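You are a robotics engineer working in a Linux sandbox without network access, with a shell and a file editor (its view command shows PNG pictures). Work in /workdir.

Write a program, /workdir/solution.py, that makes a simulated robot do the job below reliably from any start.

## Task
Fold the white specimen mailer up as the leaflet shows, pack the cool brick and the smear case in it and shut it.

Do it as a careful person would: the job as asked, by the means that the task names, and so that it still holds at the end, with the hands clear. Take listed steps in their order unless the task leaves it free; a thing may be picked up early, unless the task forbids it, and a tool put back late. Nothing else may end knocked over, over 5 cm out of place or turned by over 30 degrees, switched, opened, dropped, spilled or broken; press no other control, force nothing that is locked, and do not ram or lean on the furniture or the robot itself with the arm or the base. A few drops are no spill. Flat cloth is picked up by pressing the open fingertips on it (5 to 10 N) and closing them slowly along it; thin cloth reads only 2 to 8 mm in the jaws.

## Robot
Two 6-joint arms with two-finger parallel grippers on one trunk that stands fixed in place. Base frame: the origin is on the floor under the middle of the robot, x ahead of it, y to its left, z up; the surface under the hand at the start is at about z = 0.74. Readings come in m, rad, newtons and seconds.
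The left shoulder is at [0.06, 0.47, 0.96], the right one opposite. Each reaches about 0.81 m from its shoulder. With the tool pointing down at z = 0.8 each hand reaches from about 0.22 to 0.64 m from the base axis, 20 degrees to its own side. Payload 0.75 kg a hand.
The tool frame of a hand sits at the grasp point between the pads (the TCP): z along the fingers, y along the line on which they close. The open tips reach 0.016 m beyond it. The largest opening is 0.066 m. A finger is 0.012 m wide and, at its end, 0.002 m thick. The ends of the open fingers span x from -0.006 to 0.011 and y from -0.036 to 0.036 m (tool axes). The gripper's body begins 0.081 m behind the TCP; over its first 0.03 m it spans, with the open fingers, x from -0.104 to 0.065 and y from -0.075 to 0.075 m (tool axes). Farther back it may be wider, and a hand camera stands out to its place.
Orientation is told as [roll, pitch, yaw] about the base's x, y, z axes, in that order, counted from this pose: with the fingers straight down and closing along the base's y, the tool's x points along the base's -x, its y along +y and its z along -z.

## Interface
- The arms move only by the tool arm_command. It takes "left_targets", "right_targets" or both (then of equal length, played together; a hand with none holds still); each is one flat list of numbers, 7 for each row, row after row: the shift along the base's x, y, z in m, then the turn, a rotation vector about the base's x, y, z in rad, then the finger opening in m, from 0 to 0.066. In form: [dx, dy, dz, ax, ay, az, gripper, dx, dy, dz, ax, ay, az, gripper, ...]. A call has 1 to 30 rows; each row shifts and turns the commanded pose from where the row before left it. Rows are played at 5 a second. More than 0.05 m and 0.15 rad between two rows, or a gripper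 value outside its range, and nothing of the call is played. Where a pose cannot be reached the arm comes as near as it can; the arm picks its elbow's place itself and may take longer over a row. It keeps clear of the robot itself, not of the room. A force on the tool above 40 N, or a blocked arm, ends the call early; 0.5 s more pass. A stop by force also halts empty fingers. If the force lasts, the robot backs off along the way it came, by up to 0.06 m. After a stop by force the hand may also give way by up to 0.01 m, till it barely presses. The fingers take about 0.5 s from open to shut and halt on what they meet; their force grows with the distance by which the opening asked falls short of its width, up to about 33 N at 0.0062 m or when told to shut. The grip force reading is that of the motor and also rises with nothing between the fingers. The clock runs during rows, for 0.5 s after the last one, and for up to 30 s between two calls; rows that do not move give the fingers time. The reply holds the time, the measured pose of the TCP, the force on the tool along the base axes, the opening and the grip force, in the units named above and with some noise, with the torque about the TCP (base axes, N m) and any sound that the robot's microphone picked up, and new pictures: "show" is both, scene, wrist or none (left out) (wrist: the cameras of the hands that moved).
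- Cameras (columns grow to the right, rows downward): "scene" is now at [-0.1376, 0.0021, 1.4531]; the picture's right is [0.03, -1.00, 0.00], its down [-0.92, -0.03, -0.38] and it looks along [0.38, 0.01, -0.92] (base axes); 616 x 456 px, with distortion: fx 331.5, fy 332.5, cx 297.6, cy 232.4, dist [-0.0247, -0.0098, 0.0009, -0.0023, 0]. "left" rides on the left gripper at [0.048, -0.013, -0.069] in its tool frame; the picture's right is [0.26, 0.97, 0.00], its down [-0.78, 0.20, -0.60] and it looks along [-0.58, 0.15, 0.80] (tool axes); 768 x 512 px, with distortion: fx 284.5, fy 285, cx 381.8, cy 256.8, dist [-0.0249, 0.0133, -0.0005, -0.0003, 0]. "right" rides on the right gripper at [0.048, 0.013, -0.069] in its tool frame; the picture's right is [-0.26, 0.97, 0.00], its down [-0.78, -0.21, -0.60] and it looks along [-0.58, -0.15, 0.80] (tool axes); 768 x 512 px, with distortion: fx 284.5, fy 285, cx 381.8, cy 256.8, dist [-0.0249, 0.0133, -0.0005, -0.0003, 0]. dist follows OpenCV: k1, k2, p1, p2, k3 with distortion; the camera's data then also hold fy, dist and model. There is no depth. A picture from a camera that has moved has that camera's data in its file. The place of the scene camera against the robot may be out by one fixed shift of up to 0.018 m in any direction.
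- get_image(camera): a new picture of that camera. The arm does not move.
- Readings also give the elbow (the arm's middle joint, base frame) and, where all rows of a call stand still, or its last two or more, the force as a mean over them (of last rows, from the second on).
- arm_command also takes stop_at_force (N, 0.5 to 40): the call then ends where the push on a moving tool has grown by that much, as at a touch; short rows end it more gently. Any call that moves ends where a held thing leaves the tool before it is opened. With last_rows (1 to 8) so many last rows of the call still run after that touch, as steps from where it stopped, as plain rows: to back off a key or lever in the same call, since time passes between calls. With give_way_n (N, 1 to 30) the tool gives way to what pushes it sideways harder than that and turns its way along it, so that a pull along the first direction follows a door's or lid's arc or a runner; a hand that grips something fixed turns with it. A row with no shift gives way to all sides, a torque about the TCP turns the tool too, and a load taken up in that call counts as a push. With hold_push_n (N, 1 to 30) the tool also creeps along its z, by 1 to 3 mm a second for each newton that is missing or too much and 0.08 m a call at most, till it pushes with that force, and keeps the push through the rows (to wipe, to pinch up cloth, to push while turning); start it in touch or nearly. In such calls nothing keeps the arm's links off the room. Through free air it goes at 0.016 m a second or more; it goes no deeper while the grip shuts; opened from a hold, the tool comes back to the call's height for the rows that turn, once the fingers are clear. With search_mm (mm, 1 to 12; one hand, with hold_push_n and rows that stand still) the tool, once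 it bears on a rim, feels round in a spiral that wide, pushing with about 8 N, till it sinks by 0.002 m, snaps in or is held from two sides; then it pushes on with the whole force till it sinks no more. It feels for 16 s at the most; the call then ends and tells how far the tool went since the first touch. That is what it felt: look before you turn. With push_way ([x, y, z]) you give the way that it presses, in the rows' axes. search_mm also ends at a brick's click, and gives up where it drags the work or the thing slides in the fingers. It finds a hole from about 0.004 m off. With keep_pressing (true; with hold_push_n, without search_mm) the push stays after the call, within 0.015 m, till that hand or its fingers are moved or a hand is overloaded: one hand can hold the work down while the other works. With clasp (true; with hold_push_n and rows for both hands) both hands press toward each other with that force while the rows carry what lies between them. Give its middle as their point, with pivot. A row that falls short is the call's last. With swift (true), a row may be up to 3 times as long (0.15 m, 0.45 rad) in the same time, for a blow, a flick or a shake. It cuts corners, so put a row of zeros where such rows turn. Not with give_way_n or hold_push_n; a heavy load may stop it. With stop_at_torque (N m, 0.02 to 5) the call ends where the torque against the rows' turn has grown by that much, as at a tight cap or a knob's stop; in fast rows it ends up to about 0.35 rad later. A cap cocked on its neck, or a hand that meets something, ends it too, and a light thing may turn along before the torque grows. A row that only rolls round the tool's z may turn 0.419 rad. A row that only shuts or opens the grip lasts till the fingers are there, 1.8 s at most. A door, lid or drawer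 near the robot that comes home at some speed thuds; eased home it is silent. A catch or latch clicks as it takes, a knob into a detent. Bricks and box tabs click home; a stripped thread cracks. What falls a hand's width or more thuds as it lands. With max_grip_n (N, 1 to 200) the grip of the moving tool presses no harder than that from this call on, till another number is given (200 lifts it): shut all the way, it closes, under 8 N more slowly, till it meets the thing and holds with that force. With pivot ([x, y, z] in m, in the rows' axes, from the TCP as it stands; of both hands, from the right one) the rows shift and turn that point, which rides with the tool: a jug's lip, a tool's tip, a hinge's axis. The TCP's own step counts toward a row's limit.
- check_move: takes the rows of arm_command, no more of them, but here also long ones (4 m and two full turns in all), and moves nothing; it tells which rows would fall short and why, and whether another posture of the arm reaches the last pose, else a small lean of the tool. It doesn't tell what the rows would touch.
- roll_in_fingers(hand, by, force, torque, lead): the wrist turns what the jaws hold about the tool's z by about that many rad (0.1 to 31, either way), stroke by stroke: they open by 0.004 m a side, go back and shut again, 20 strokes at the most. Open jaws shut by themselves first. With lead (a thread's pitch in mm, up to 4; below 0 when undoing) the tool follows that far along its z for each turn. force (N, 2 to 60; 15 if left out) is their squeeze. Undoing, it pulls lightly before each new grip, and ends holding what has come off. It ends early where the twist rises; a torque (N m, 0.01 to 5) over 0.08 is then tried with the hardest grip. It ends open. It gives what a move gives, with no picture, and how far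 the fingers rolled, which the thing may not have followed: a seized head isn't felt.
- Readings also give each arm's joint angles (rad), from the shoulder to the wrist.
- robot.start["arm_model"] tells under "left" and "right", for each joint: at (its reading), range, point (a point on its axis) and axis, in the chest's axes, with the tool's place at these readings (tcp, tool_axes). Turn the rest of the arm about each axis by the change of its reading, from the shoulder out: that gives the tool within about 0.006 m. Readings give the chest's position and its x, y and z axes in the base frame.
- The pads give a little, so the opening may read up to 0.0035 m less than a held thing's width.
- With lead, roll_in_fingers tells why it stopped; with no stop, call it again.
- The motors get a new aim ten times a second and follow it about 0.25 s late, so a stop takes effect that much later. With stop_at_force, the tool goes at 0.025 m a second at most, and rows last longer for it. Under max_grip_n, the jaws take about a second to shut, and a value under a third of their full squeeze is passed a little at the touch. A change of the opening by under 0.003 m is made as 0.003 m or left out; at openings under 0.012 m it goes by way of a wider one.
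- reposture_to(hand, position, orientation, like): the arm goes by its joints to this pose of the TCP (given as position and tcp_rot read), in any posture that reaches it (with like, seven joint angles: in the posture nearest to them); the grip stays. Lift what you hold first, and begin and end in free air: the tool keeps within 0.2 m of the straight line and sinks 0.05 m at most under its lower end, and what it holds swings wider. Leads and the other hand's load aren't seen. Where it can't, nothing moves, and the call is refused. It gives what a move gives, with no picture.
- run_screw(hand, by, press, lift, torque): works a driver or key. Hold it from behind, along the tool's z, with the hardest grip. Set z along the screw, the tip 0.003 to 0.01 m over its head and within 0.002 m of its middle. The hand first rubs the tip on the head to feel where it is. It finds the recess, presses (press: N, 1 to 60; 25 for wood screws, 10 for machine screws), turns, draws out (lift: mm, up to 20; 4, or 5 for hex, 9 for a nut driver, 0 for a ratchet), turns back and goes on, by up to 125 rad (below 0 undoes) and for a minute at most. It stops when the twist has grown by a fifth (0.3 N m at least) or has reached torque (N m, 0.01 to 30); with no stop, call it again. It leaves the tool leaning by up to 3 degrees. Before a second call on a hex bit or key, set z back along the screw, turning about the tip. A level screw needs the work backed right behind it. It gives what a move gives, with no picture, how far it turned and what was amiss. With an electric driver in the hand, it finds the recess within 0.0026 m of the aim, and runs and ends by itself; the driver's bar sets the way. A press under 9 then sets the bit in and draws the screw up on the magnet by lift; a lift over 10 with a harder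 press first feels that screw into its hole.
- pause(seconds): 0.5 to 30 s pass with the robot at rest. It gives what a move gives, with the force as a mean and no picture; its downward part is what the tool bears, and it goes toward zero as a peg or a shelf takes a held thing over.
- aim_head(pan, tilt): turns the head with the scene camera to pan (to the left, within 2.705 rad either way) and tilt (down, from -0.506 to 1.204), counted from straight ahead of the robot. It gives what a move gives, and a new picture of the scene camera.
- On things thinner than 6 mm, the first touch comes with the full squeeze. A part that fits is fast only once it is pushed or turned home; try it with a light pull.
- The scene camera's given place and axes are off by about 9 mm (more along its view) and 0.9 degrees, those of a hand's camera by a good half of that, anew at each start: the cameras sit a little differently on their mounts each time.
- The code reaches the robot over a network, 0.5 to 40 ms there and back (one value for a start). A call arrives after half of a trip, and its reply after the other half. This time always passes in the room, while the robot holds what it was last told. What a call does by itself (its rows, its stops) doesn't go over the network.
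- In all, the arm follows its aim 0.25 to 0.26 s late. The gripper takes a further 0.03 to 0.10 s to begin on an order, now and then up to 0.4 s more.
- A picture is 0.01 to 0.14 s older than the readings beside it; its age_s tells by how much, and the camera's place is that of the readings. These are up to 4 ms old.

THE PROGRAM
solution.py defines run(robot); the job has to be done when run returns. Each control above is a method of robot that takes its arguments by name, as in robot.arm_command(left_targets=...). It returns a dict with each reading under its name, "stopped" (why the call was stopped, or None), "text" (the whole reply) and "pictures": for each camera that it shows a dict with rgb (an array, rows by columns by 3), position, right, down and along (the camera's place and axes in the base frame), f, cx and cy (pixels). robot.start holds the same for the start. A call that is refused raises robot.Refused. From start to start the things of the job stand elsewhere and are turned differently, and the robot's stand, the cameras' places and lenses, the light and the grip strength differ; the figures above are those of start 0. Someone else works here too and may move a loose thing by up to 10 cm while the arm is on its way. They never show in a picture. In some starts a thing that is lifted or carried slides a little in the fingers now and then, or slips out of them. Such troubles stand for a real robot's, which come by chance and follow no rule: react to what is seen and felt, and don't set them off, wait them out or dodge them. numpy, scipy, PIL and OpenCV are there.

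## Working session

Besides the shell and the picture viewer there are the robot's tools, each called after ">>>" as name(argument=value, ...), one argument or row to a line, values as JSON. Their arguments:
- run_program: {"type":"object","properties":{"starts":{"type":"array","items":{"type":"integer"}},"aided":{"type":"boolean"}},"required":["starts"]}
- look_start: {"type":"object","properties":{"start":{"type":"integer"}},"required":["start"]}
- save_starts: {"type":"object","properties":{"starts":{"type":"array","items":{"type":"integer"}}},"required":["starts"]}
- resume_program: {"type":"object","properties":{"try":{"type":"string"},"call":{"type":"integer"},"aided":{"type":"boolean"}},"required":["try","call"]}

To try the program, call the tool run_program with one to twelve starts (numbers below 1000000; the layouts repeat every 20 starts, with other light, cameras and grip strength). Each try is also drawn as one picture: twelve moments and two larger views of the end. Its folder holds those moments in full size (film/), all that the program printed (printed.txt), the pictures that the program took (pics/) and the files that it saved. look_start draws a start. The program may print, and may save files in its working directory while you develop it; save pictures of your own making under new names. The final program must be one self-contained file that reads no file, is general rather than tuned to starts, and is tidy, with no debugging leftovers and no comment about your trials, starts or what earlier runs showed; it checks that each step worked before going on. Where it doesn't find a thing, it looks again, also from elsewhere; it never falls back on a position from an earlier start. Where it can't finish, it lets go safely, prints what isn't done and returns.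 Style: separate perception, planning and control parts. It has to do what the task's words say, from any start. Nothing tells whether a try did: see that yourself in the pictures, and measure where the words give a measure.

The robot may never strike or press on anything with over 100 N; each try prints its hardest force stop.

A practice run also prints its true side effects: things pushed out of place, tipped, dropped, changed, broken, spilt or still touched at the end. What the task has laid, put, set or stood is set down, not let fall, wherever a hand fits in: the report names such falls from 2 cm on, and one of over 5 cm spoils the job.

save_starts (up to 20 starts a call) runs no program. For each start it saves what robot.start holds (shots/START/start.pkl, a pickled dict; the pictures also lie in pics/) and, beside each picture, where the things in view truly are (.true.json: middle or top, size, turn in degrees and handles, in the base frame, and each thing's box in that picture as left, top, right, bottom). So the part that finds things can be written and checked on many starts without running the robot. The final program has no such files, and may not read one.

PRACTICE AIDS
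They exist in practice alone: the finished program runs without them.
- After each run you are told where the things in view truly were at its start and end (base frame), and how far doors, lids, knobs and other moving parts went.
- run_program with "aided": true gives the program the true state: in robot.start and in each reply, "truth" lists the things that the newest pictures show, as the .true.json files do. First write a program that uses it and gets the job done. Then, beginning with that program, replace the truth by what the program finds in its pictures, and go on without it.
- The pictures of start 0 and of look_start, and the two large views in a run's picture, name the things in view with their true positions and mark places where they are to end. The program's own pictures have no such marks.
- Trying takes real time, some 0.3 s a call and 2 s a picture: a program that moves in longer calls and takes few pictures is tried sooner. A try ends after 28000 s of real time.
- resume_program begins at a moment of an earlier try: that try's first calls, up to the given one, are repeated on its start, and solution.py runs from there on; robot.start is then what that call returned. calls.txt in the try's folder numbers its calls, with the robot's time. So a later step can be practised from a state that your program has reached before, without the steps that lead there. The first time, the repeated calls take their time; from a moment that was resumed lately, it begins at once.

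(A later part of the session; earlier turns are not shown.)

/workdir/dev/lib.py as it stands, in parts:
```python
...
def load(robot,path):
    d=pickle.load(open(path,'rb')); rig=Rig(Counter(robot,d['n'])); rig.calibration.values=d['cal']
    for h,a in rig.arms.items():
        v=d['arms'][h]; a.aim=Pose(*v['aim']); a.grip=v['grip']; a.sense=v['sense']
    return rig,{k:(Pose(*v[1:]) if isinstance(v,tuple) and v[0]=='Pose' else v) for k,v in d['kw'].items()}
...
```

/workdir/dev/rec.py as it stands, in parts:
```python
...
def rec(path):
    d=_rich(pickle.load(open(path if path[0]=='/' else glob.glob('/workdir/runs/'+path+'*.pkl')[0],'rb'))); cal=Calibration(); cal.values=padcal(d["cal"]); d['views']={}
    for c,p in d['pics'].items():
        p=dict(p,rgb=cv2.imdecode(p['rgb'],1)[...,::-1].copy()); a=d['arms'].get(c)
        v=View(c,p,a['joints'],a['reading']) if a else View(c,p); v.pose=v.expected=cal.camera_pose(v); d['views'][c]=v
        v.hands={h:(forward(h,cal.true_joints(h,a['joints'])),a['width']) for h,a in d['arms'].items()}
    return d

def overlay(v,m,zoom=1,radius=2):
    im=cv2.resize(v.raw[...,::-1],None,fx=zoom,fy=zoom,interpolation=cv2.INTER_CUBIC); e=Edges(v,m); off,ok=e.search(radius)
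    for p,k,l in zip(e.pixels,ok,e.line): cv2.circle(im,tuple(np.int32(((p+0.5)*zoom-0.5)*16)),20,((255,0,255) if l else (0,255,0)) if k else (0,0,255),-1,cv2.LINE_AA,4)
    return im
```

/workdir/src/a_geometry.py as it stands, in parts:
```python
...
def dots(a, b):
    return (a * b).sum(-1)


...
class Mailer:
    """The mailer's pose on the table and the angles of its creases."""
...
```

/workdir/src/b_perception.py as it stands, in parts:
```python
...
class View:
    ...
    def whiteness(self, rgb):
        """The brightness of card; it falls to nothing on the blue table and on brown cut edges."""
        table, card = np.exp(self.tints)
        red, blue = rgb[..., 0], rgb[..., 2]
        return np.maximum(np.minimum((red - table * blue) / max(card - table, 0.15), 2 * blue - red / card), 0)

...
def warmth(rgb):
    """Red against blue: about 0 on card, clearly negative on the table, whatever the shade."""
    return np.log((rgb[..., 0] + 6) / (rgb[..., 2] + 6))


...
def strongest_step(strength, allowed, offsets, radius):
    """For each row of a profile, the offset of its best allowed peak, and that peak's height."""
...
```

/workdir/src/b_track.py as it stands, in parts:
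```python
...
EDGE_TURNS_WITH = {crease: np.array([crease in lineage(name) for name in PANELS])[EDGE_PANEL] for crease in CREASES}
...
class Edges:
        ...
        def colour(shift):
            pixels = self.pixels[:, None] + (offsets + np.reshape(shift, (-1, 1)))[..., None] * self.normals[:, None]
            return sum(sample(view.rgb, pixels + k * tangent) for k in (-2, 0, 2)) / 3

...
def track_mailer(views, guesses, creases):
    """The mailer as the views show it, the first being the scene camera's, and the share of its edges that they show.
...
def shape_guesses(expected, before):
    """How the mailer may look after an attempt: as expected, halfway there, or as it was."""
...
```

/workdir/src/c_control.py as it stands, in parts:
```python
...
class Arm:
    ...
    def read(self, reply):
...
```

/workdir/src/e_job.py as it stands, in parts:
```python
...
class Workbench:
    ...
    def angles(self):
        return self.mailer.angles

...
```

```bash
cd /workdir && ls runs/094_start207 | head -80 | tr '\n' ' '; cat dev/vt.py; cat src/b_track.py
```

```text
calls.txt film film.png i_055.pkl i_061.pkl i_073.pkl i_491.pkl i_505.pkl i_511.pkl i_525.pkl log.pkl m_087.pkl m_099.pkl m_105.pkl m_116.pkl m_127.pkl m_138.pkl m_155.pkl m_168.pkl m_190.pkl m_219.pkl m_232.pkl m_252.pkl m_274.pkl m_296.pkl m_317.pkl m_335.pkl m_353.pkl m_384.pkl m_397.pkl m_415.pkl m_433.pkl m_445.pkl m_476.pkl m_489.pkl m_497.pkl m_509.pkl m_517.pkl m_529.pkl m_541.pkl m_557.pkl m_573.pkl m_595.pkl m_622.pkl m_649.pkl m_672.pkl pics printed.txt solution.py states.pkl """python3 dev/vt.py 'glob' [draw]: test the tracker on recorded measurements"""
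import sys,time
exec(open('/workdir/dev/rec.py').read())
rows=[]
for f in sorted(glob.glob('/workdir/runs/'+sys.argv[1]+'*.pkl')):
    d=rec(f); V=[d['views'][c] for c in ('scene','left','right') if c in d['views']]; t=time.time()
    C=[c for c in d['creases'] if not c.endswith('top')]; m0=Mailer(d['prior']['pose'],d['prior']['angles'])
    m,cert=track_mailer(V,shape_guesses(m0,d.get('before') or {**m0.angles,'lid':-30,'tuck':63}),C)
    print(f[14:-4],((m.pose.p-d['B'].p)[:2]*1000).round(1),np.degrees(yaw_of(m.pose)-yaw_of(d['B'])).round(1),*[f"{short(c)}={m.angles[c]:.0f}"+(f"({m.angles[c]-d['A'][c]:+.1f})" if c in d['A'] else '') for c in C],'|',round(cert,2),*[round(Edges(v,m).share_found(),2) for v in V],f'{time.time()-t:.1f}s') if d['B'] else print(f[14:-4],(m.pose.p*1000).round(),*[f"{short(c)}={m.angles[c]:.0f}" for c in C],round(cert,2))
    if len(sys.argv)>2: rows.append(np.hstack([overlay(V[0],m,3)[3*125:3*125+512,3*200:3*400]]+[overlay(v,m)[::-1,::-1] for v in V[1:]]))
if rows: cv2.imwrite('/tmp/a.png',cv2.resize(np.vstack(rows[:4]),None,fx=0.8,fy=0.8,interpolation=cv2.INTER_AREA))


# ---- following the mailer while it is folded ----

def lineage(name):
    return [] if name == "base" else [name] + lineage(PANELS[name].parent)


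def edge_samples():
    """Points on all cut edges and creases: their panel's number, place, outward direction, and whether cut."""
    rows = []
    for number, (name, rim) in enumerate(rim_samples(5 * MM).items()):
        beyond = rim[:, :2] + 2.5 * MM * rim[:, 2:]
        joined = {other: inside_polygon(panel.outline, beyond) for other, panel in PANELS.items()}
        to_child = np.any([joined[other] & (PANELS[other].parent == name) for other in PANELS], 0)
        cut = ~joined.get(PANELS[name].parent, to_child)
        tab = (np.abs(rim[:, 3]) > 0.9) & (np.abs(np.abs(rim[:, 0]) - 0.03) < 0.014)
        vague = name.endswith("inner") & (tab | ~cut)
        rows.append(np.c_[np.full(len(rim), number), rim, cut][~to_child & ~vague])
    rows = np.vstack(rows)
    level = np.zeros(len(rows))
    return rows[:, 0].astype(int), np.c_[rows[:, 1:3], level + CARD / 2], np.c_[rows[:, 3:5], level], rows[:, 5] > 0


EDGE_PANEL, EDGE_PLACE, EDGE_OUTWARD, EDGE_CUT = edge_samples()
EDGE_TURNS_WITH = {crease: np.array([crease in lineage(name) for name in PANELS])[EDGE_PANEL] for crease in CREASES}


def card_depth(panels, eye, rays):
    """How far along each unit ray from `eye` the nearest panel lies."""
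    depth = np.full(len(rays), np.inf)
    for name, pose in panels.items():
        start, ways, outline = pose.inverse() @ eye, rays @ pose.R, PANELS[name].outline
        distance = (CARD / 2 - start[2]) / (ways[:, 2] + 1e-12)
        spots = start[:2] + distance[:, None] * ways[:, :2]
        hit = (distance > 0) & (distance < depth) & ((spots > outline.min(0)) & (spots < outline.max(0))).all(1)
        hit[hit] = inside_polygon(outline, spots[hit])
        depth[hit] = distance[hit]
    return depth


class Edges:
    """The mailer's edges that a view should show: brown lines amid card, and steps from card to the background."""

    def __init__(self, view, mailer, chosen=slice(None)):
        self.view, panels, eye = view, mailer.panels(), view.pose.p
        numbers = np.arange(len(EDGE_PANEL))[chosen]
        cut = EDGE_CUT[numbers]
        R = np.array([pose.R for pose in panels.values()])[EDGE_PANEL[numbers]]
        middle = np.array([pose.p for pose in panels.values()])[EDGE_PANEL[numbers]]
        middle += np.einsum("nij,nj->ni", R, EDGE_PLACE[numbers])
        outward = np.einsum("nij,nj->ni", R, EDGE_OUTWARD[numbers])
        distance = np.linalg.norm(middle - eye, axis=1, keepdims=True)
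        sight, pixel = (middle - eye) / distance, distance / view.focal[0]
        facing = -R[:, :, 2] * np.sign(dots(R[:, :, 2], sight))[:, None]
        along = np.cross(facing, outward)
        across = np.cross(sight, along)
        across /= np.linalg.norm(across, axis=1, keepdims=True)

        beyond = middle + (CARD / 2 + 2.5 * pixel) * across - eye
        behind = card_depth(panels, eye, beyond / np.linalg.norm(beyond, axis=1, keepdims=True))
        line = np.isfinite(behind)
        points = middle + ~line[:, None] * CARD / 2 * np.where(cut[:, None], facing, across)
        pixels, normals = image_normals(view, points, along, across)
        width = cut * np.maximum(dots(view.project(points - CARD * facing) - pixels, normals), 0)
        seen = (np.minimum(card_depth(panels, eye, sight), behind) > distance[:, 0] - 4 * MM) & view.shows(points)
        seen &= ~line | ((width > 1.3) & (behind > distance[:, 0] + 8 * MM))
        self.numbers, self.points, self.pixels, self.normals = numbers[seen], points[seen], pixels[seen], normals[seen]
        self.line, self.width = line[seen], width[seen]
        fall = np.maximum(-sight[seen, 2], 1e-3)
        self.plain = self.line | (eye[0] + sight[seen, 0] * (eye[2] - TABLE_Z) / fall < LEAFLET_FOOT)

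    def search(self, radius):
        """How far out each edge really lies, in pixels, and which were found."""
        if len(self.pixels) == 0:
            return np.zeros(0), np.zeros(0, bool)
        view, offsets = self.view, np.arange(-radius - 0.5, radius + 0.6, 0.5)
        tangent = self.normals[:, None, ::-1] * (1, -1)

        def colour(shift):
            pixels = self.pixels[:, None] + (offsets + np.reshape(shift, (-1, 1)))[..., None] * self.normals[:, None]
            return sum(sample(view.rgb, pixels + k * tangent) for k in (-2, 0, 2)) / 3

        table, card = view.tints
        inner, outer = view.whiteness(colour(-1)), view.whiteness(colour(1))
        far = colour(self.width + 2.5)
        brown = warmth(colour(self.width / 2)) > card + 0.1
        step = (outer < 0.72 * inner) & (np.abs(warmth(colour(-2.5)) - card) < 0.2)
        step &= ((warmth(far) < (table + card) / 2) & (far[..., 2] > 0.3 * inner)) | (brown & (self.width > 1.5)[:, None])

        flanks = np.minimum(*(view.whiteness(colour(k * (self.width / 2 + 1))) for k in (-1, 1)))
        core = sum(colour(k * self.width / 3) for k in (-1, 0, 1)) / 3
        valley = (view.whiteness(core) < 0.7 * flanks) & (warmth(core) > card + 0.1)

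        line = self.line[:, None]
        strength = np.where(line, flanks - view.whiteness(core), inner - outer)
        offset, height = strongest_step(strength, np.where(line, valley, step), offsets, radius)
        return offset, height > 12

    def support(self, radius, penalty):
        """Edges that are found count for the mailer's shape; plain ones that are missing count against it."""
        offset, found = self.search(radius)
        return np.where(found, 0.7 - 0.5 * np.minimum((offset / radius) ** 2, 1), -penalty * self.plain).sum()

    def share_found(self):
        return (self.search(2.0)[1] & self.plain).sum() / max(self.plain.sum(), 40)


CREASE_RANGES = {"front": (-3, 120), "back": (-3, 120), "lid": (-48, 96), "tuck": (-15, 111), "ear": (-42, 132),
                 "wing": (-24, 102), "outer": (0, 96), "inner": (0, 100)}
TOP_SHARE = 0.82    # the wall's narrow top is not seen by itself: it is taken to bend this much for each degree of the inner wall


def turned(mailer, crease, angle):
    top = {crease.replace("inner", "top"): TOP_SHARE * angle} if crease.endswith("inner") else {}
    return mailer.bent({crease: angle, **top})


def scan_crease(views, mailer, crease, reach):
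    """The mailer with one crease turned to where the pictures show it."""
    kind, start = crease.split()[-1], mailer.angles[crease]
    angles = start + np.arange(-reach, reach + 1, 1.5 if kind == "inner" else 3.0)
    angles = np.unique(np.clip(angles, *CREASE_RANGES[kind]))
    chosen = EDGE_PANEL == list(PANELS).index(crease) if kind == "outer" else EDGE_TURNS_WITH[crease]

    def evidence(shape, edges=slice(None), penalty=1.2):
        support = sum(Edges(view, shape, edges).support(3.0, penalty) for view in views)
        return support - 0.1 * penalty * abs(shape.angles[crease] - start)

    scores = np.array([evidence(turned(mailer, crease, angle), chosen, 0.3) for angle in angles])
    peaks = [k for k in np.argsort(-scores) if scores[k] == scores[max(k - 3, 0):k + 4].max()]
    shapes = [turned(mailer, crease, angles[k]) for k in peaks[:3]]
    if kind == "outer":
        shapes = [scan_crease(views, shape, crease.replace("outer", "inner"), reach) for shape in shapes]
    return max(shapes + [mailer], key=evidence)


def fit_mailer(views, mailer, creases, radii, chosen=slice(None)):
    """Adjusts the mailer's place, the given creases and, a little, the cameras' poses to the edges found."""
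    count = 3 + len(creases)
    spread = np.r_[0.05, 0.05, 0.3, [0.2] * len(creases), np.tile([0.008] * 3 + [0.0015] * 3, len(views))]
    for radius in radii:
        panels, centre = mailer.panels(), mailer.pose.p
        slopes, offsets, strayed = [], [], [np.zeros(count)]
        for k, view in enumerate(views):
            edges = Edges(view, mailer, chosen)
            offset, found = edges.search(max(radius / 2, 2) if view.camera == "scene" else radius)
            points, normals = edges.points[found], edges.normals[found]
            pull = np.stack([dots(view.project(points + 1e-4 * e) - edges.pixels[found], normals) / 1e-4 for e in np.eye(3)], 1)
            moment = np.cross(points - centre, pull)
            rows = np.zeros((len(points), len(spread)))
            rows[:, :3] = np.c_[pull[:, :2], moment[:, 2]]
            for column, crease in enumerate(creases, 3):
                pose, panel = panels[crease], PANELS[crease]
                rows[:, column] = np.cross(points - pose @ panel.pivot, pull) @ (pose.R @ panel.axis)
                rows[:, column] *= EDGE_TURNS_WITH[crease][edges.numbers[found]] * (1 + TOP_SHARE * crease.endswith("inner"))
            rows[:, count + 6 * k:count + 6 * k + 6] = -np.c_[moment, pull]
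            moved = view.pose @ view.expected.inverse()
            strayed.append(np.r_[vec_rot(moved.R), moved @ centre - centre])
            slopes.append(rows)
            offsets.append(offset[found])
        slopes, offsets, change = np.vstack(slopes), np.concatenate(offsets), np.zeros(len(spread))
        for scale in np.geomspace(radius, max(radius / 6, 0.5), 6):
            weights = 0.4 / (1 + ((offsets - slopes @ change) / scale) ** 2)
            change = np.linalg.solve(slopes.T * weights @ slopes + np.diag(spread ** -2),
                                     slopes.T @ (weights * offsets) - np.concatenate(strayed) / spread ** 2)
        mailer = Mailer(Pose(centre + (*change[:2], 0), rot_z(change[2]) @ mailer.pose.R), mailer.angles)
        for crease, turn in zip(creases, change[3:]):
            mailer = turned(mailer, crease, mailer.angles[crease] + np.degrees(turn))
        for view, six in zip(views, change[count:].reshape(-1, 6)):
            view.pose = Pose(centre) @ nudge(six) @ Pose(-centre) @ view.pose
    return mailer


def search_mailer(view, mailer, reach, turns):
    """The mailer moved to where its outline against the table fits a view best."""
    table, card = view.tints
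    split, lit = (table + card) / 2, view.rgb.max(-1) > 50
    is_table, is_card = (np.float32(lit & mask) for mask in (warmth(view.rgb) < split, warmth(view.rgb) > split))
    shifts = np.mgrid[-reach:reach + MM:5 * MM, -reach:reach + MM:5 * MM, 0:1].reshape(3, -1).T
    best = (-np.inf, mailer)
    for turn in turns:
        tried = Mailer(mailer.pose @ Pose(R=rot_z(turn)), mailer.angles)
        edges = Edges(view, tried, slice(None, None, 2))
        pixels, out = view.project(edges.points[~edges.line] + shifts[:, None]), 2.5 * edges.normals[~edges.line]
        if pixels.size:
            scores = (sample(is_card, pixels - out) * sample(is_table, pixels + out)).sum(1)
            scores -= 30 * np.linalg.norm(shifts, axis=1) + 3 * abs(turn)
            if scores.max() > best[0]:
                best = (scores.max(), Mailer(tried.pose.shifted(shifts[scores.argmax()]), mailer.angles))
    return best[1]


def locate_mailer(scene, mailer):
    """The mailer moved to where the scene camera shows it, or None if it does not."""
    best, most = None, 0.35
    for reach, widest in ((0.03, 12), (0.12, 36), (0.2, 72)):
        found = search_mailer(scene, mailer, reach, np.radians(np.arange(-widest, widest + 1, 4)))
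        found = fit_mailer([scene], found, [], (8, 4, 4))
        share, scene.pose = Edges(scene, found).share_found(), scene.expected
        if share > most + 0.05:
            best, most = found, share
        if most > 0.8 - 2 * (reach - 0.03):
            break
    return best


def refine_mailer(views, mailer, creases):
    """Where the mailer is and how the given creases stand, once its place is roughly known."""
    for view in views:
        view.pose = view.expected
    steady = ~np.any([EDGE_TURNS_WITH[crease] for crease in creases] + [np.zeros(len(EDGE_PANEL), bool)], 0)
    if sum(Edges(view, mailer, steady).plain.sum() for view in views) > 100:
        mailer = fit_mailer(views, mailer, [], (12, 8, 5), steady)
    for reach in (180, 18):
        for crease in creases:
            mailer = scan_crease(views, mailer, crease, reach)
        mailer = fit_mailer(views, mailer, creases, (8, 6, 4, 3, 2))
    return mailer


def track_mailer(views, guesses, creases):
    """The mailer as the views show it, the first being the scene camera's, and the share of its edges that they show.

    The guesses are tried in turn till one leads to a good fit: where the scene camera finds each, then where each was.
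    """
    best, most = None, 0.0
    for search, enough in ((True, 0.85), (False, 0.72)):
        for guess in guesses:
            if most > enough:
                break
            views[0].pose = views[0].expected
            start = (search and locate_mailer(views[0], guess)) or guess
            mailer = refine_mailer(views, start, sorted(creases, key=CREASES.index))
            share = np.mean([Edges(view, mailer).share_found() for view in views])
            if share > most:
                best, most = mailer, share
    return best, most


def shape_guesses(expected, before):
    """How the mailer may look after an attempt: as expected, halfway there, or as it was."""
    guesses = [expected]
    if max(abs(expected.angles[crease] - before[crease]) for crease in CREASES) > 5:
        for share in (0.65, 0.0):
            guesses.append(expected.bent({crease: angle + share * (expected.angles[crease] - angle)
                                          for crease, angle in before.items()}))
    return guesses


# ---- the things to be packed ----

def paint(rgb, item):
    """Where a top view has the item's colour."""
    if item.colour == "red":
        return rgb[..., 0] > 1.5 * rgb[..., 1:].max(-1) + 10
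    warm, lit = warmth(rgb), rgb[..., 2] >= 0.55 * np.percentile(rgb[..., 2], 95)
    return lit & (warm < min(np.percentile(warm[lit], 35), -0.2) - 0.3)


def locate_item(view, item, near, reach):
    """The pose of an item that lies flat within `reach` of a point at the level of its foot, or None."""
    cell, height = 1.5 * MM, item.size[2]
    us, vs = (np.arange(-r - 0.08, r + 0.08, cell) for r in np.broadcast_to(reach, 2))
    rgb = view.top_view(Pose(near), us, vs, height)
    painted = cv2.morphologyEx(np.uint8(paint(rgb, item)), cv2.MORPH_CLOSE, np.ones((9, 9), np.uint8))
    hulls = [cv2.convexHull(c) for c in cv2.findContours(painted, cv2.RETR_EXTERNAL, cv2.CHAIN_APPROX_SIMPLE)[0]]
    shares = np.array([cv2.contourArea(hull) for hull in hulls]) * cell ** 2 / np.prod(item.size[:2])
    if not ((shares > 0.2) & (shares < 2.2)).any():
        return None
    hull = hulls[np.argmin(np.abs(shares - 1.2))]
    seen = -np.float32(rgb[..., 2] > 0.5 * np.percentile(rgb[..., 2], 95))
    cv2.fillPoly(seen, [hull], 1.0)
    column, row = hull[:, 0].mean(0).round().astype(int)
    centre, half, play = near + (us[row], vs[column], 0), 50, 24
    seen = np.pad(seen, half + play)[row:row + 2 * (half + play) + 1, column:column + 2 * (half + play) + 1]
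    eye, best = view.pose.p - centre, (-np.inf, None)
    for yaw in np.radians(np.arange(-90, 90, 1.5)):
        corners = np.mgrid[-0.5:0.5:2j, -0.5:0.5:2j, 0:1:2j].reshape(3, -1).T * item.size @ rot_z(yaw).T
        corners = eye + (corners - eye) * (height - eye[2]) / (corners[:, 2:] - eye[2])
        shape = np.zeros((2 * half + 1, 2 * half + 1), np.float32)
        cv2.fillPoly(shape, [cv2.convexHull(np.int32(16 * (corners[:, 1::-1] / cell + half)))], 1.0, shift=4)
        scores = cv2.matchTemplate(seen, shape, cv2.TM_CCORR)
        if scores.max() > best[0]:
            shift = (np.argwhere(scores > scores.max() - 10).mean(0) - play) * cell
            best = (scores.max(), Pose(centre + (*shift, 0), rot_z(yaw)))
    return best[1]
```

```bash
cd /workdir && cat dev/rec.py; for n in 489 509 529 541 557 573 595; do python3 dev/vt.py "094_start207/m_$n"; done; python3 - <<'E'
exec(open('/workdir/dev/rec.py').read())
for n in (489,497,509,517,529,541,557,573,595):
    d=rec(f'/workdir/runs/094_start207/m_{n}.pkl'); print(n,{k:round(v,1) for k,v in d['A'].items() if k in('back','lid','tuck','front','left wing','right wing')},{k:round(v,1) for k,v in d['prior']['angles'].items() if k in('back','lid','tuck','front','left wing','right wing')})
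E
python3 dev/vt.py "094_start207/m_509" draw
```

```text
import os; os.chdir('/tmp')
exec(open('/workdir/dev/lib.py').read())
def rec(path):
    d=_rich(pickle.load(open(path if path[0]=='/' else glob.glob('/workdir/runs/'+path+'*.pkl')[0],'rb'))); cal=Calibration(); cal.values=padcal(d["cal"]); d['views']={}
    for c,p in d['pics'].items():
        p=dict(p,rgb=cv2.imdecode(p['rgb'],1)[...,::-1].copy()); a=d['arms'].get(c)
        v=View(c,p,a['joints'],a['reading']) if a else View(c,p); v.pose=v.expected=cal.camera_pose(v); d['views'][c]=v
        v.hands={h:(forward(h,cal.true_joints(h,a['joints'])),a['width']) for h,a in d['arms'].items()}
    return d

def overlay(v,m,zoom=1,radius=2):
    im=cv2.resize(v.raw[...,::-1],None,fx=zoom,fy=zoom,interpolation=cv2.INTER_CUBIC); e=Edges(v,m); off,ok=e.search(radius)
    for p,k,l in zip(e.pixels,ok,e.line): cv2.circle(im,tuple(np.int32(((p+0.5)*zoom-0.5)*16)),20,((255,0,255) if l else (0,255,0)) if k else (0,0,255),-1,cv2.LINE_AA,4)
    return im
094_start207/m_489 [-2.4  3.5] 0.2 front=89 back=90 lid=-34 LO=89(-0.4) LI=98(+12.7) | 0.9 0.91 0.92 0.88 4.4s
094_start207/m_509 [-2.3  3.6] 0.4 front=89(-0.1) back=88 lid=-24 | 0.89 0.87 0.91 0.91 2.5s
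094_start207/m_529 [-2.4  3.7] 0.4 front=89(-0.2) back=88 lid=-24 | 0.89 0.88 0.89 0.9 2.5s
094_start207/m_541 [-2.4  3.6] 0.3 | 0.89 0.86 0.89 0.9 0.4s
094_start207/m_557 [-2.7  3.7] 0.1 tuck=-18 lid=-23 | 0.9 0.89 0.89 0.94 1.7s
094_start207/m_573 [-2.8  3.3] 0.5 tuck=-14 lid=-37(+2.6) | 0.9 0.85 0.92 0.92 1.7s
094_start207/m_595 [-2.6  3.8] 0.3 tuck=66 lid=-34(+2.6) | 0.88 0.86 0.87 0.9 1.7s
489 {'right wing': 1.3, 'left wing': -0.1} {'front': np.float64(88.5), 'back': np.float64(89.5), 'lid': np.float64(-34.4), 'tuck': 0.0, 'left wing': 0.0, 'right wing': 0.0}
497 {'right wing': 1.3, 'front': 89.3, 'lid': -33.4, 'tuck': 0.8, 'back': 89.2} {'front': np.float64(89.0), 'back': np.float64(89.8), 'lid': np.float64(-34.0), 'tuck': 0.0, 'left wing': 0.0, 'right wing': 0.0}
509 {'right wing': 1.3, 'left wing': -0.1, 'front': 89.3} {'front': np.float64(89.0), 'back': np.float64(89.8), 'lid': np.float64(-34.0), 'tuck': 0.0, 'left wing': 0.0, 'right wing': 0.0}
517 {'left wing': -0.1, 'front': 89.3, 'lid': -33.4, 'tuck': 0.8, 'back': 89.2, 'right wing': 1.3} {'front': np.float64(89.3), 'back': np.float64(88.1), 'lid': np.float64(-23.8), 'tuck': 0.0, 'left wing': 0.0, 'right wing': 0.0}
529 {'right wing': 1.3, 'left wing': -0.1, 'front': 89.4} {'front': np.float64(89.3), 'back': np.float64(88.1), 'lid': np.float64(-23.8), 'tuck': 0.0, 'left wing': 0.0, 'right wing': 0.0}
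541 {'left wing': -0.1, 'right wing': 1.3} {'front': np.float64(89.3), 'back': np.float64(88.5), 'lid': np.float64(-24.4), 'tuck': 0.0, 'left wing': 0.0, 'right wing': 0.0}
557 {'left wing': -0.1, 'right wing': 1.2} {'front': np.float64(89.3), 'back': np.float64(88.5), 'lid': np.float64(-24.4), 'tuck': 0.0, 'left wing': 0.0, 'right wing': 0.0}
573 {'right wing': 1.2, 'left wing': -0.1, 'front': 89.4, 'lid': -39.6} {'front': np.float64(89.3), 'back': np.float64(88.5), 'lid': np.float64(-22.8), 'tuck': np.float64(-18.1), 'left wing': 0.0, 'right wing': 0.0}
595 {'right wing': 1.2, 'left wing': -0.1, 'front': 89.4, 'lid': -37.1} {'front': np.float64(89.3), 'back': np.float64(88.5), 'lid': np.float64(-37.0), 'tuck': 66, 'left wing': 0.0, 'right wing': 0.0}
094_start207/m_509 [-2.3  3.6] 0.4 front=89(-0.1) back=88 lid=-24 | 0.89 0.87 0.91 0.91 2.6s
```

View /tmp/a.png

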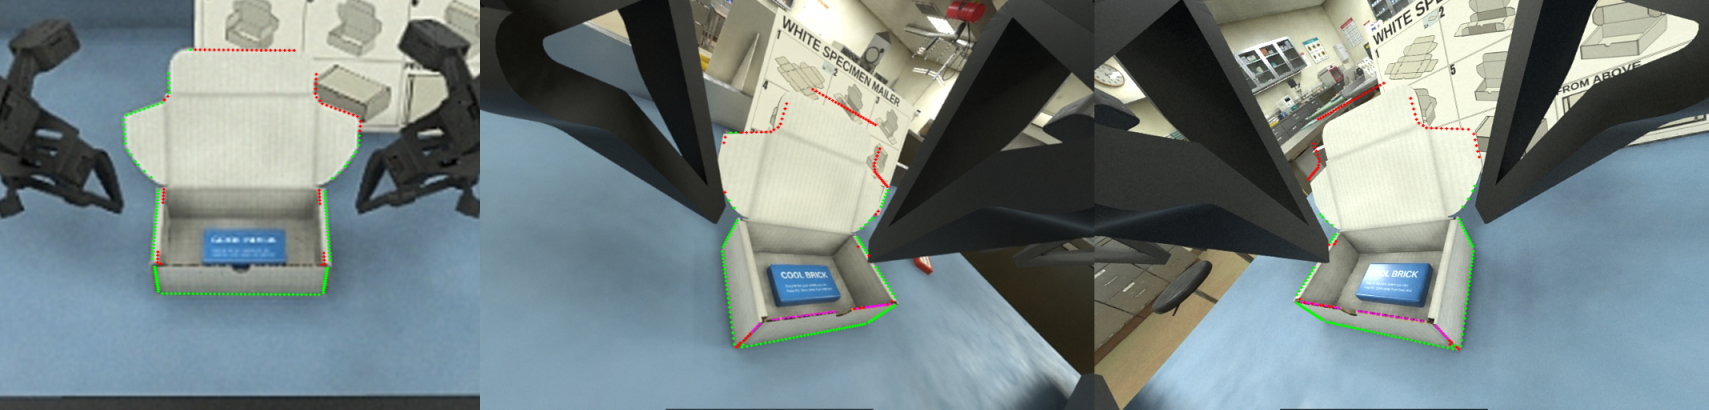

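```bash
cd /workdir && python3 - <<'E'
exec(open('/workdir/dev/rec.py').read())
d=rec('/workdir/runs/094_start207/m_509.pkl')
ims=[]
for c in ('left','right'):
    im=d['views'][c].raw[::-1,::-1,::-1]
    x0=250 if c=='left' else 230
    ims.append(cv2.resize(im[70:320,x0:x0+290],None,fx=3,fy=3,interpolation=cv2.INTER_CUBIC))
cv2.imwrite('/tmp/a.png',np.hstack(ims))
E
sed -n 1,120p src/b_perception.py
```

```text
# ======================================================================================
# Perception
# ======================================================================================

class View:
    """One picture with its lens, and the pose of its camera as read and as now believed."""

    def __init__(self, camera, picture, joints=None, tool=None):
        self.camera, self.joints = camera, joints
        self.focal = np.array([picture["f"], picture.get("fy", picture["f"])], float)
        self.centre = np.array([picture["cx"], picture["cy"]], float)
        self.dist = np.array(picture.get("dist", np.zeros(5)), float)
        axes = np.array([picture["right"], picture["down"], picture["along"]], float).T
        self.read = Pose(picture["position"], Rotation.from_matrix(axes).as_matrix())
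        self.mount = None if tool is None else tool.inverse() @ self.read
        self.pose = self.expected = self.read
        self.hands = {}
        self.raw = np.asarray(picture["rgb"])

    @cached_property
    def rgb(self):
        return cv2.GaussianBlur(self.raw.astype(np.float32), (0, 0), 0.7)

    @cached_property
    def tints(self):
        """The warmth of the table and of white card in this picture."""
        spots = np.mgrid[0.2:0.65:60j, -0.45:0.45:120j, TABLE_Z:TABLE_Z:1j].reshape(3, -1).T
        colours = sample(self.rgb, self.project(spots)[None])[0]
        return tints(colours)

    def whiteness(self, rgb):
        """The brightness of card; it falls to nothing on the blue table and on brown cut edges."""
        table, card = np.exp(self.tints)
        red, blue = rgb[..., 0], rgb[..., 2]
        return np.maximum(np.minimum((red - table * blue) / max(card - table, 0.15), 2 * blue - red / card), 0)

    def shows(self, points):
        """Which points are in the picture, and behind neither the robot's deck nor a hand."""
        pixels, local = self.project(points), self.pose.inverse() @ points
        seen = ((pixels > 8) & (pixels < np.array(self.raw.shape[1::-1]) - 8)).all(1)
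        seen &= np.linalg.norm(local[:, :2], axis=1) < 1.7 * local[:, 2]
        rays = points - self.pose.p
        if self.camera == "scene":
            seen &= self.pose.p[2] + rays[:, 2] * (PLATFORM_FRONT - 0.01 - self.pose.p[0]) / rays[:, 0] > PLATFORM_TOP - 0.01
        for hand, (tool, opening) in self.hands.items():
            eye, local = tool.inverse() @ self.expected.p, tool.inverse() @ points
            for solid in hand_solids(hand, round(opening / MM)):
                seen &= ~solid.hides(eye, local)
        return seen

    def project(self, points, pose=None):
        pose = pose or self.pose
        local = (points - pose.p) @ pose.R
        depth = np.maximum(local[..., 2], 1e-3)
        x, y = local[..., 0] / depth, local[..., 1] / depth
        k1, k2, p1, p2, k3 = self.dist
        r2 = np.minimum(x * x + y * y, 3.0)
        radial = 1 + r2 * (k1 + r2 * (k2 + r2 * k3))
        bent = np.stack([x * radial + 2 * p1 * x * y + p2 * (r2 + 2 * x * x),
                         y * radial + p1 * (r2 + 2 * y * y) + 2 * p2 * x * y], -1)
        return bent * self.focal + self.centre

    def rays(self, pixels):
        lens = np.array([[self.focal[0], 0, self.centre[0]], [0, self.focal[1], self.centre[1]], [0, 0, 1]])
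        flat = cv2.undistortPoints(np.asarray(pixels, float).reshape(-1, 1, 2), lens, self.dist)[:, 0]
        return np.c_[flat, np.ones(len(flat))] @ self.pose.R.T

    def on_level(self, pixels, z):
        rays = self.rays(pixels)
        return self.pose.p + rays * ((z - self.pose.p[2]) / rays[:, 2])[:, None]

    def top_view(self, frame, us, vs, height):
        """The picture as laid on a plane of `frame`; rows run along u, columns along v."""
        u, v = np.meshgrid(us, vs, indexing="ij")
        return sample(self.rgb, self.project(frame @ np.stack([u, v, np.full_like(u, height)], -1)))


def sample(image, pixels):
    grid = np.clip(pixels, -50, 5000).astype(np.float32)
    return cv2.remap(image, grid[..., 0], grid[..., 1], cv2.INTER_LINEAR, borderMode=cv2.BORDER_CONSTANT)


def warmth(rgb):
    """Red against blue: about 0 on card, clearly negative on the table, whatever the shade."""
    return np.log((rgb[..., 0] + 6) / (rgb[..., 2] + 6))


def tints(rgb):
    """The warmth of the table and of card, among colours that hold both."""
    grey, warm = rgb.mean(-1), warmth(rgb)
    lit = grey >= 0.42 * np.percentile(grey, 97)
    return np.percentile(warm[lit], 25), np.median(warm[rgb[..., 0] >= np.percentile(rgb[..., 0], 97)])


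def card_or_table(rgb):
    """+1 where a top view shows card, -1 where it shows the table, 0 elsewhere."""
    grey, warm = rgb.mean(-1), warmth(rgb)
    lit = grey > 0.42 * np.percentile(grey, 97)
    if lit.sum() < 50:
        return np.zeros(grey.shape, np.float32)
    cold, white = np.percentile(warm[lit], 15), np.median(warm[rgb[..., 0] >= np.percentile(rgb[..., 0], 96)])
    split = (cold + white) / 2
    return (lit * np.where(warm > split, 1.0 * (warm < white + 0.2), -1.0)).astype(np.float32)


def match_blank(view, frame, reach, turns, scales=(1.0,)):
    """Best match of the flat blank's shape near `frame`: (score, shift u, shift v, turn, scale)."""
    cell, half = 4 * MM, 0.32
    grid = np.arange(-half - reach, half + reach, cell)
    seen = card_or_table(view.top_view(frame, grid, grid, CARD))
    size = int(2 * half / cell)
    best = (-np.inf,)
    for scale in scales:
        for turn in turns:
            shape = np.zeros((size, size), np.uint8)
            for panel in PANELS.values():
                corners = (panel.outline @ rot_z(turn)[:2, :2].T * scale + half) / cell
                cv2.fillPoly(shape, [np.round(corners[:, ::-1] * 16).astype(np.int32)], 1, shift=4)
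```

View /tmp/a.png

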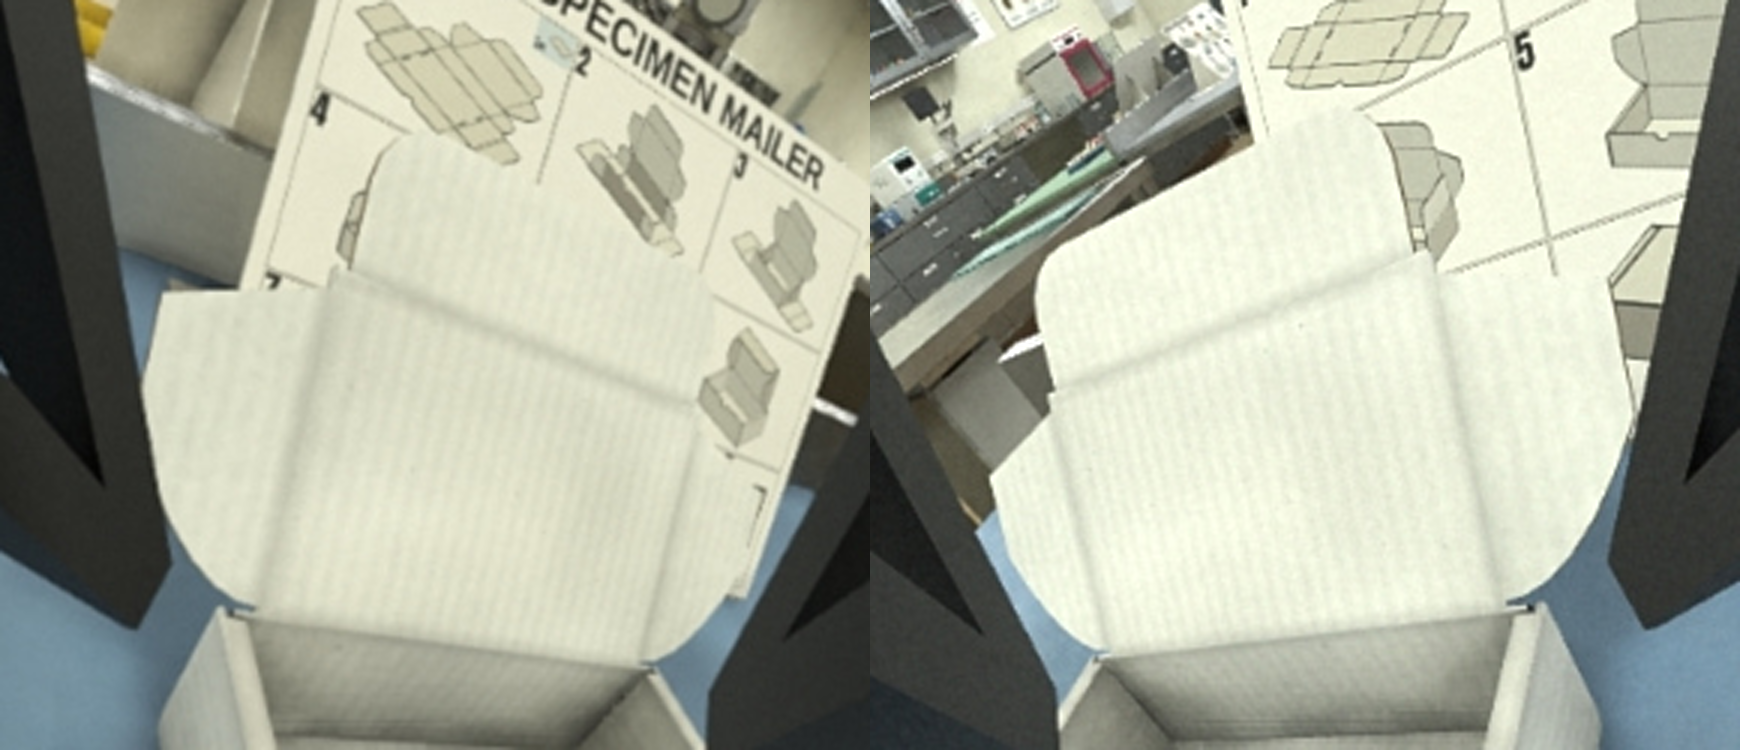

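```bash
cd /workdir && cat > dev/vlid.py <<'E'
"""lid errors of the tracker on recorded measurements"""
import sys,time
exec(open('/workdir/dev/rec.py').read())
from multiprocessing import Pool
def one(f):
    d=rec(f)
    if 'lid' not in d['creases']: return f,None,d['A']
    V=[d['views'][c] for c in ('scene','left','right') if c in d['views']]
    C=[c for c in d['creases'] if not c.endswith('top')]; m0=Mailer(d['prior']['pose'],d['prior']['angles'])
    m,cert=track_mailer(V,shape_guesses(m0,d['before']),C)
    return f,(dict(m.angles),cert,C),d['A']
files=sorted(glob.glob('/workdir/runs/'+sys.argv[1]+'/m_*.pkl'))
with Pool(2) as p: R=p.map(one,files,4)
pickle.dump(R,open(sys.argv[2],'wb'))
E
cat > dev/vlid2.py <<'E'
import pickle,sys,numpy as np
for path in sys.argv[1:]:
    R=pickle.load(open(path,'rb')); errs=[]; run=None; certs=[]
    for k,(f,res,A) in enumerate(R):
        r=f.split('/')[3]
        if r!=run: run=r; print('\n',r[-3:],end=': ')
        if not res: continue
        a,cert,C=res; certs.append(cert)
        t=A.get('lid')
        if a['back']>60: print(f"{f[-7:-4]}:{a['lid']:.0f}"+(f"({a['lid']-t:+.0f})" if t is not None else ''),end=' ')
        if t is not None: errs.append(a['lid']-t)
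    print('\n',path,len(errs),'rms',np.sqrt(np.mean(np.square(errs))).round(2),'max',np.abs(errs).max().round(1),'cert',np.mean(certs).round(3),np.min(certs).round(2))
E
export OMP_NUM_THREADS=1; time python3 dev/vlid.py '094_*' /tmp/lid0.pkl; python3 dev/vlid2.py /tmp/lid0.pkl
```

```text
 201: 203:-25 234:-26 258:-26 280:-26 300:-25 367:-28 381:-27 462:-28 475:-28 485:-29(-1) 517:-30 537:-30(-1) 558:-26(+1) 597:-29 624:-28 652:91(+0) 
 207: 219:-31 252:-32 274:-32 296:-31 317:-29 384:-30 397:-31 476:-34 489:-34 509:-24 529:-24 557:-23 573:-37(+3) 595:-34(+3) 622:-32 649:-32 672:91(-0) 
 208: 199:-7 240:-37 259:-36 281:-36 303:-36 323:-28 391:-33 404:-33 483:-35(-1) 496:-35(-0) 516:-35(-0) 536:-35 570:-33 599:-34 626:-37(-0) 655:91(+0) 
 210: 206:-27 237:-29 259:-30 281:-30 301:-28 368:-29 381:-29 448:-31 461:-31 482:-33 514:-33 548:-30 575:-31 602:-32 629:90(-1) 
 212: 186:-29 217:-30 240:-31 262:-31 282:-29 349:-32 362:-32 443:-33 456:-32 476:-33 496:-33 530:-31 557:-35 585:-34 614:91(-1) 
 213: 235:-29 266:-31 288:-31 310:-31 330:-28 398:-31 411:-31 479:-33 493:-33 514:-34 535:-33 556:-30 595:-31 622:-33 647:91(-0) 
 215: 211:-27 244:-29 267:-29 290:-30 311:-28 379:-30 392:-30 472:-32 485:-33 505:-33 525:-33(-1) 558:-30 585:-32 612:-33 635:92(+1) 
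 216: 187:-28 218:-29 241:-29 263:-30 283:-28 352:-31 365:-31 432:-32 446:-32 467:-34 488:-34 522:-34 549:-34(+0) 576:-34(+2) 604:91(+0) 
 /tmp/lid0.pkl 46 rms 0.74 max 2.6 cert 0.913 0.81
real	4m41.010s
user	9m9.450s
sys	0m1.452s
```

```bash
cd /workdir && cat dev/ed.py; grep -n "def strongest_step" -A14 src/b_perception.py; python3 - <<'E'
exec(open('/workdir/dev/ed.py').read())
f='/workdir/src/b_track.py'
s=open(f).read()
s=s.replace('''    """The mailer's edges that a view should show: brown lines amid card, and steps from card to the background."""''','''    """The mailer's edges that a view should show: steps from card to the background, brown lines amid card, and
    the groove along the tuck flap's crease, which tells the lean of the lid before the white leaflet."""''')
s=s.replace('''        points = middle + ~line[:, None] * CARD / 2 * np.where(cut[:, None], facing, across)
''','''        groove = line & ~cut & EDGE_TURNS_WITH["tuck"][numbers] & (dots(R[:, :, 2], sight) < -0.3)
        points = middle + (groove | ~line)[:, None] * CARD / 2 * np.where((groove | cut)[:, None], facing, across)
''')
s=s.replace('''        seen &= ~line | ((width > 1.3)''','''        seen &= groove | ~line | ((width > 1.3)''')
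s=s.replace('''        self.line, self.width = line[seen], width[seen]
''','''        self.line, self.groove, self.width = line[seen], groove[seen], width[seen]
''')
s=s.replace('''        line = self.line[:, None]
        strength = np.where(line, flanks - view.whiteness(core), inner - outer)
        offset, height = strongest_step(strength, np.where(line, valley, step), offsets, radius)
''','''        banks = np.minimum(colour(-3).sum(-1), colour(3).sum(-1))
        dip = banks - core.sum(-1)
        faint = (dip < 0.25 * banks) & (np.abs(warmth(core) - card) < 0.2)

        kinds = [self.groove[:, None], self.line[:, None], True]
        strength = np.select(kinds, [dip, flanks - view.whiteness(core), inner - outer])
        offset, height = strongest_step(strength, np.select(kinds, [faint, valley, step], False), offsets, radius)
''')
open(f,'w').write(s)
E
export OMP_NUM_THREADS=1; for n in 489 529 541 557 573 595; do python3 dev/vt.py "094_start207/m_$n"; done;python3 dev/vt.py "094_start207/m_509" draw
```

```text
def sub(path,old,new):
    p='/workdir/src/'+path if path[0]!='/' else path; s=open(p).read(); assert s.count(old)==1,(path,s.count(old),old[:70]); open(p,'w').write(s.replace(old,new))
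def between(path,start,end,new):
    """replace from `start` up to (not including) `end`; end None = end of file"""
    p='/workdir/src/'+path if path[0]!='/' else path; s=open(p).read(); assert s.count(start)==1,(path,s.count(start),start); a=s.index(start); b=len(s) if end is None else s.index(end,a+1); open(p,'w').write(s[:a]+new+s[b:])
168:def strongest_step(strength, allowed, offsets, radius):
169-    """For each row of a profile, the offset of its best allowed peak, and that peak's height."""
170-    rows = np.arange(len(strength))
171-    peaks = np.zeros(strength.shape, bool)
172-    peaks[:, 1:-1] = (strength[:, 1:-1] >= strength[:, :-2]) & (strength[:, 1:-1] >= strength[:, 2:])
173-    score = strength * (peaks & allowed) * np.exp(-0.5 * (offsets / radius) ** 2)
174-    k = np.clip(score.argmax(1), 1, len(offsets) - 2)
175-    a, b, c = strength[rows, k - 1], strength[rows, k], strength[rows, k + 1]
176-    fine = np.clip(0.5 * (a - c) / np.minimum(a - 2 * b + c, -1e-3), -1, 1)
177-    return offsets[k] + fine * (offsets[1] - offsets[0]), b * (score[rows, k] > 0)
178-
179-
180-def card_edges(rgb, pixels, normals, radius):
181-    """Finds the step from card to table along each normal: the pixels, and which were found."""
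182-    offsets = np.arange(-radius - 5, radius + 5.01, 0.5)
094_start207/m_489 [-2.4  3.4] 0.2 front=89 back=90 lid=-34 LO=89(-0.3) LI=99(+13.6) | 0.91 0.92 0.92 0.89 5.8s
094_start207/m_529 [-2.5  3.6] 0.4 front=89(-0.3) back=90 lid=-35 | 0.91 0.92 0.9 0.92 3.1s
094_start207/m_541 [-2.   3.5] 0.3 | 0.89 0.88 0.9 0.89 0.5s
094_start207/m_557 [-2.9  3.5] 0.2 tuck=14 lid=-38 | 0.92 0.9 0.91 0.94 2.1s
094_start207/m_573 [-2.9  3.3] 0.5 tuck=17 lid=-38(+1.2) | 0.91 0.87 0.93 0.93 2.1s
094_start207/m_595 [-2.6  3.9] 0.3 tuck=67 lid=-32(+5.3) | 0.88 0.85 0.89 0.91 2.4s
094_start207/m_509 [-2.4  3.5] 0.4 front=89(-0.1) back=90 lid=-34 | 0.92 0.92 0.92 0.91 3.1s
```

View /tmp/a.png

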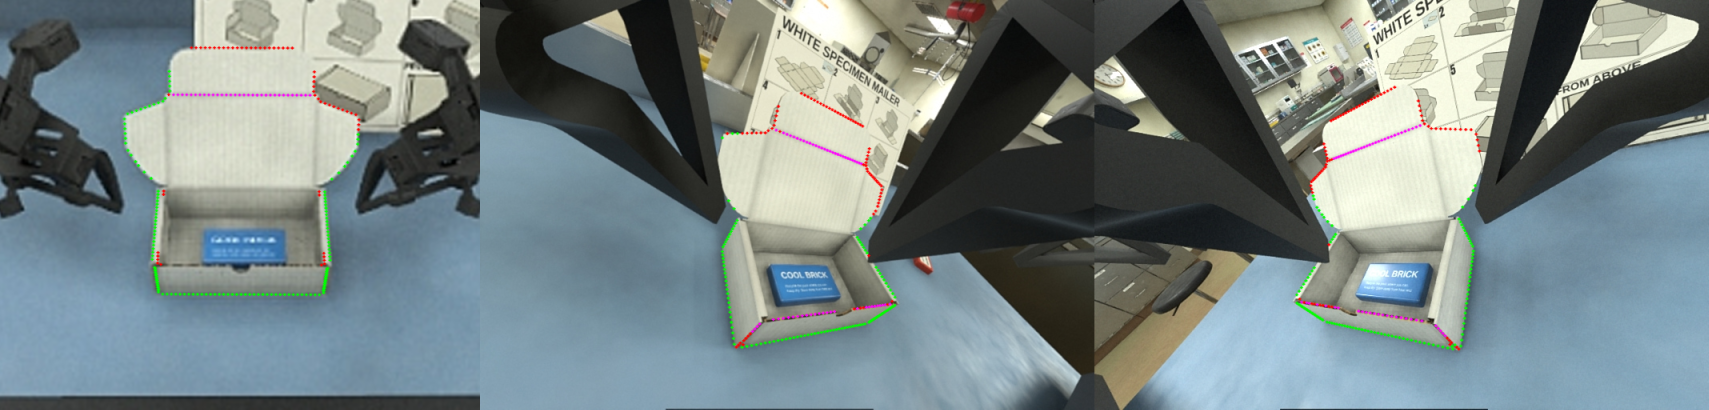

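```bash
cd /workdir && export OMP_NUM_THREADS=1; python3 - <<'E'
exec(open('/workdir/dev/rec.py').read())
rows=[]
for n,lid in ((595,-37.1),):
    d=rec(f'/workdir/runs/094_start207/m_{n}.pkl'); print(d['A'])
    V=[d['views'][c] for c in ('scene','left','right')]
    m0=Mailer(d['prior']['pose'],{**d['prior']['angles'],'lid':lid,'back':89.2})
    m,cert=track_mailer(V,[m0],['tuck']); print(m.angles['tuck'],cert)
    for ov in (0,1):
        ims=[]
        for v in V[1:]:
            im=(overlay(v,m,2,3) if ov else cv2.resize(v.raw[...,::-1],None,fx=2,fy=2,interpolation=cv2.INTER_CUBIC))[::-1,::-1]
            x0=250 if v.camera=='left' else 230
            ims.append(im[140:640,2*x0:2*x0+580])
        v=V[0]; im=overlay(v,m,4,3) if ov else cv2.resize(v.raw[...,::-1],None,fx=4,fy=4,interpolation=cv2.INTER_CUBIC)
        ims.append(im[4*135:4*135+500,4*230:4*370])
        rows.append(np.hstack(ims))
cv2.imwrite('/tmp/a.png',np.vstack(rows))
E
```

```text
{'right top': 91.6, 'left top': 90.7, 'right front ear': 89.5, 'left front ear': 89.5, 'right outer': 89.5, 'left outer': 89.5, 'right inner': 87.7, 'left inner': 88.6, 'right wing': 1.2, 'left wing': -0.1, 'front': 89.4, 'lid': -37.1, 'right back ear': 89.5, 'left back ear': 89.5}
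69.46293527346415 0.8984786090139556
```

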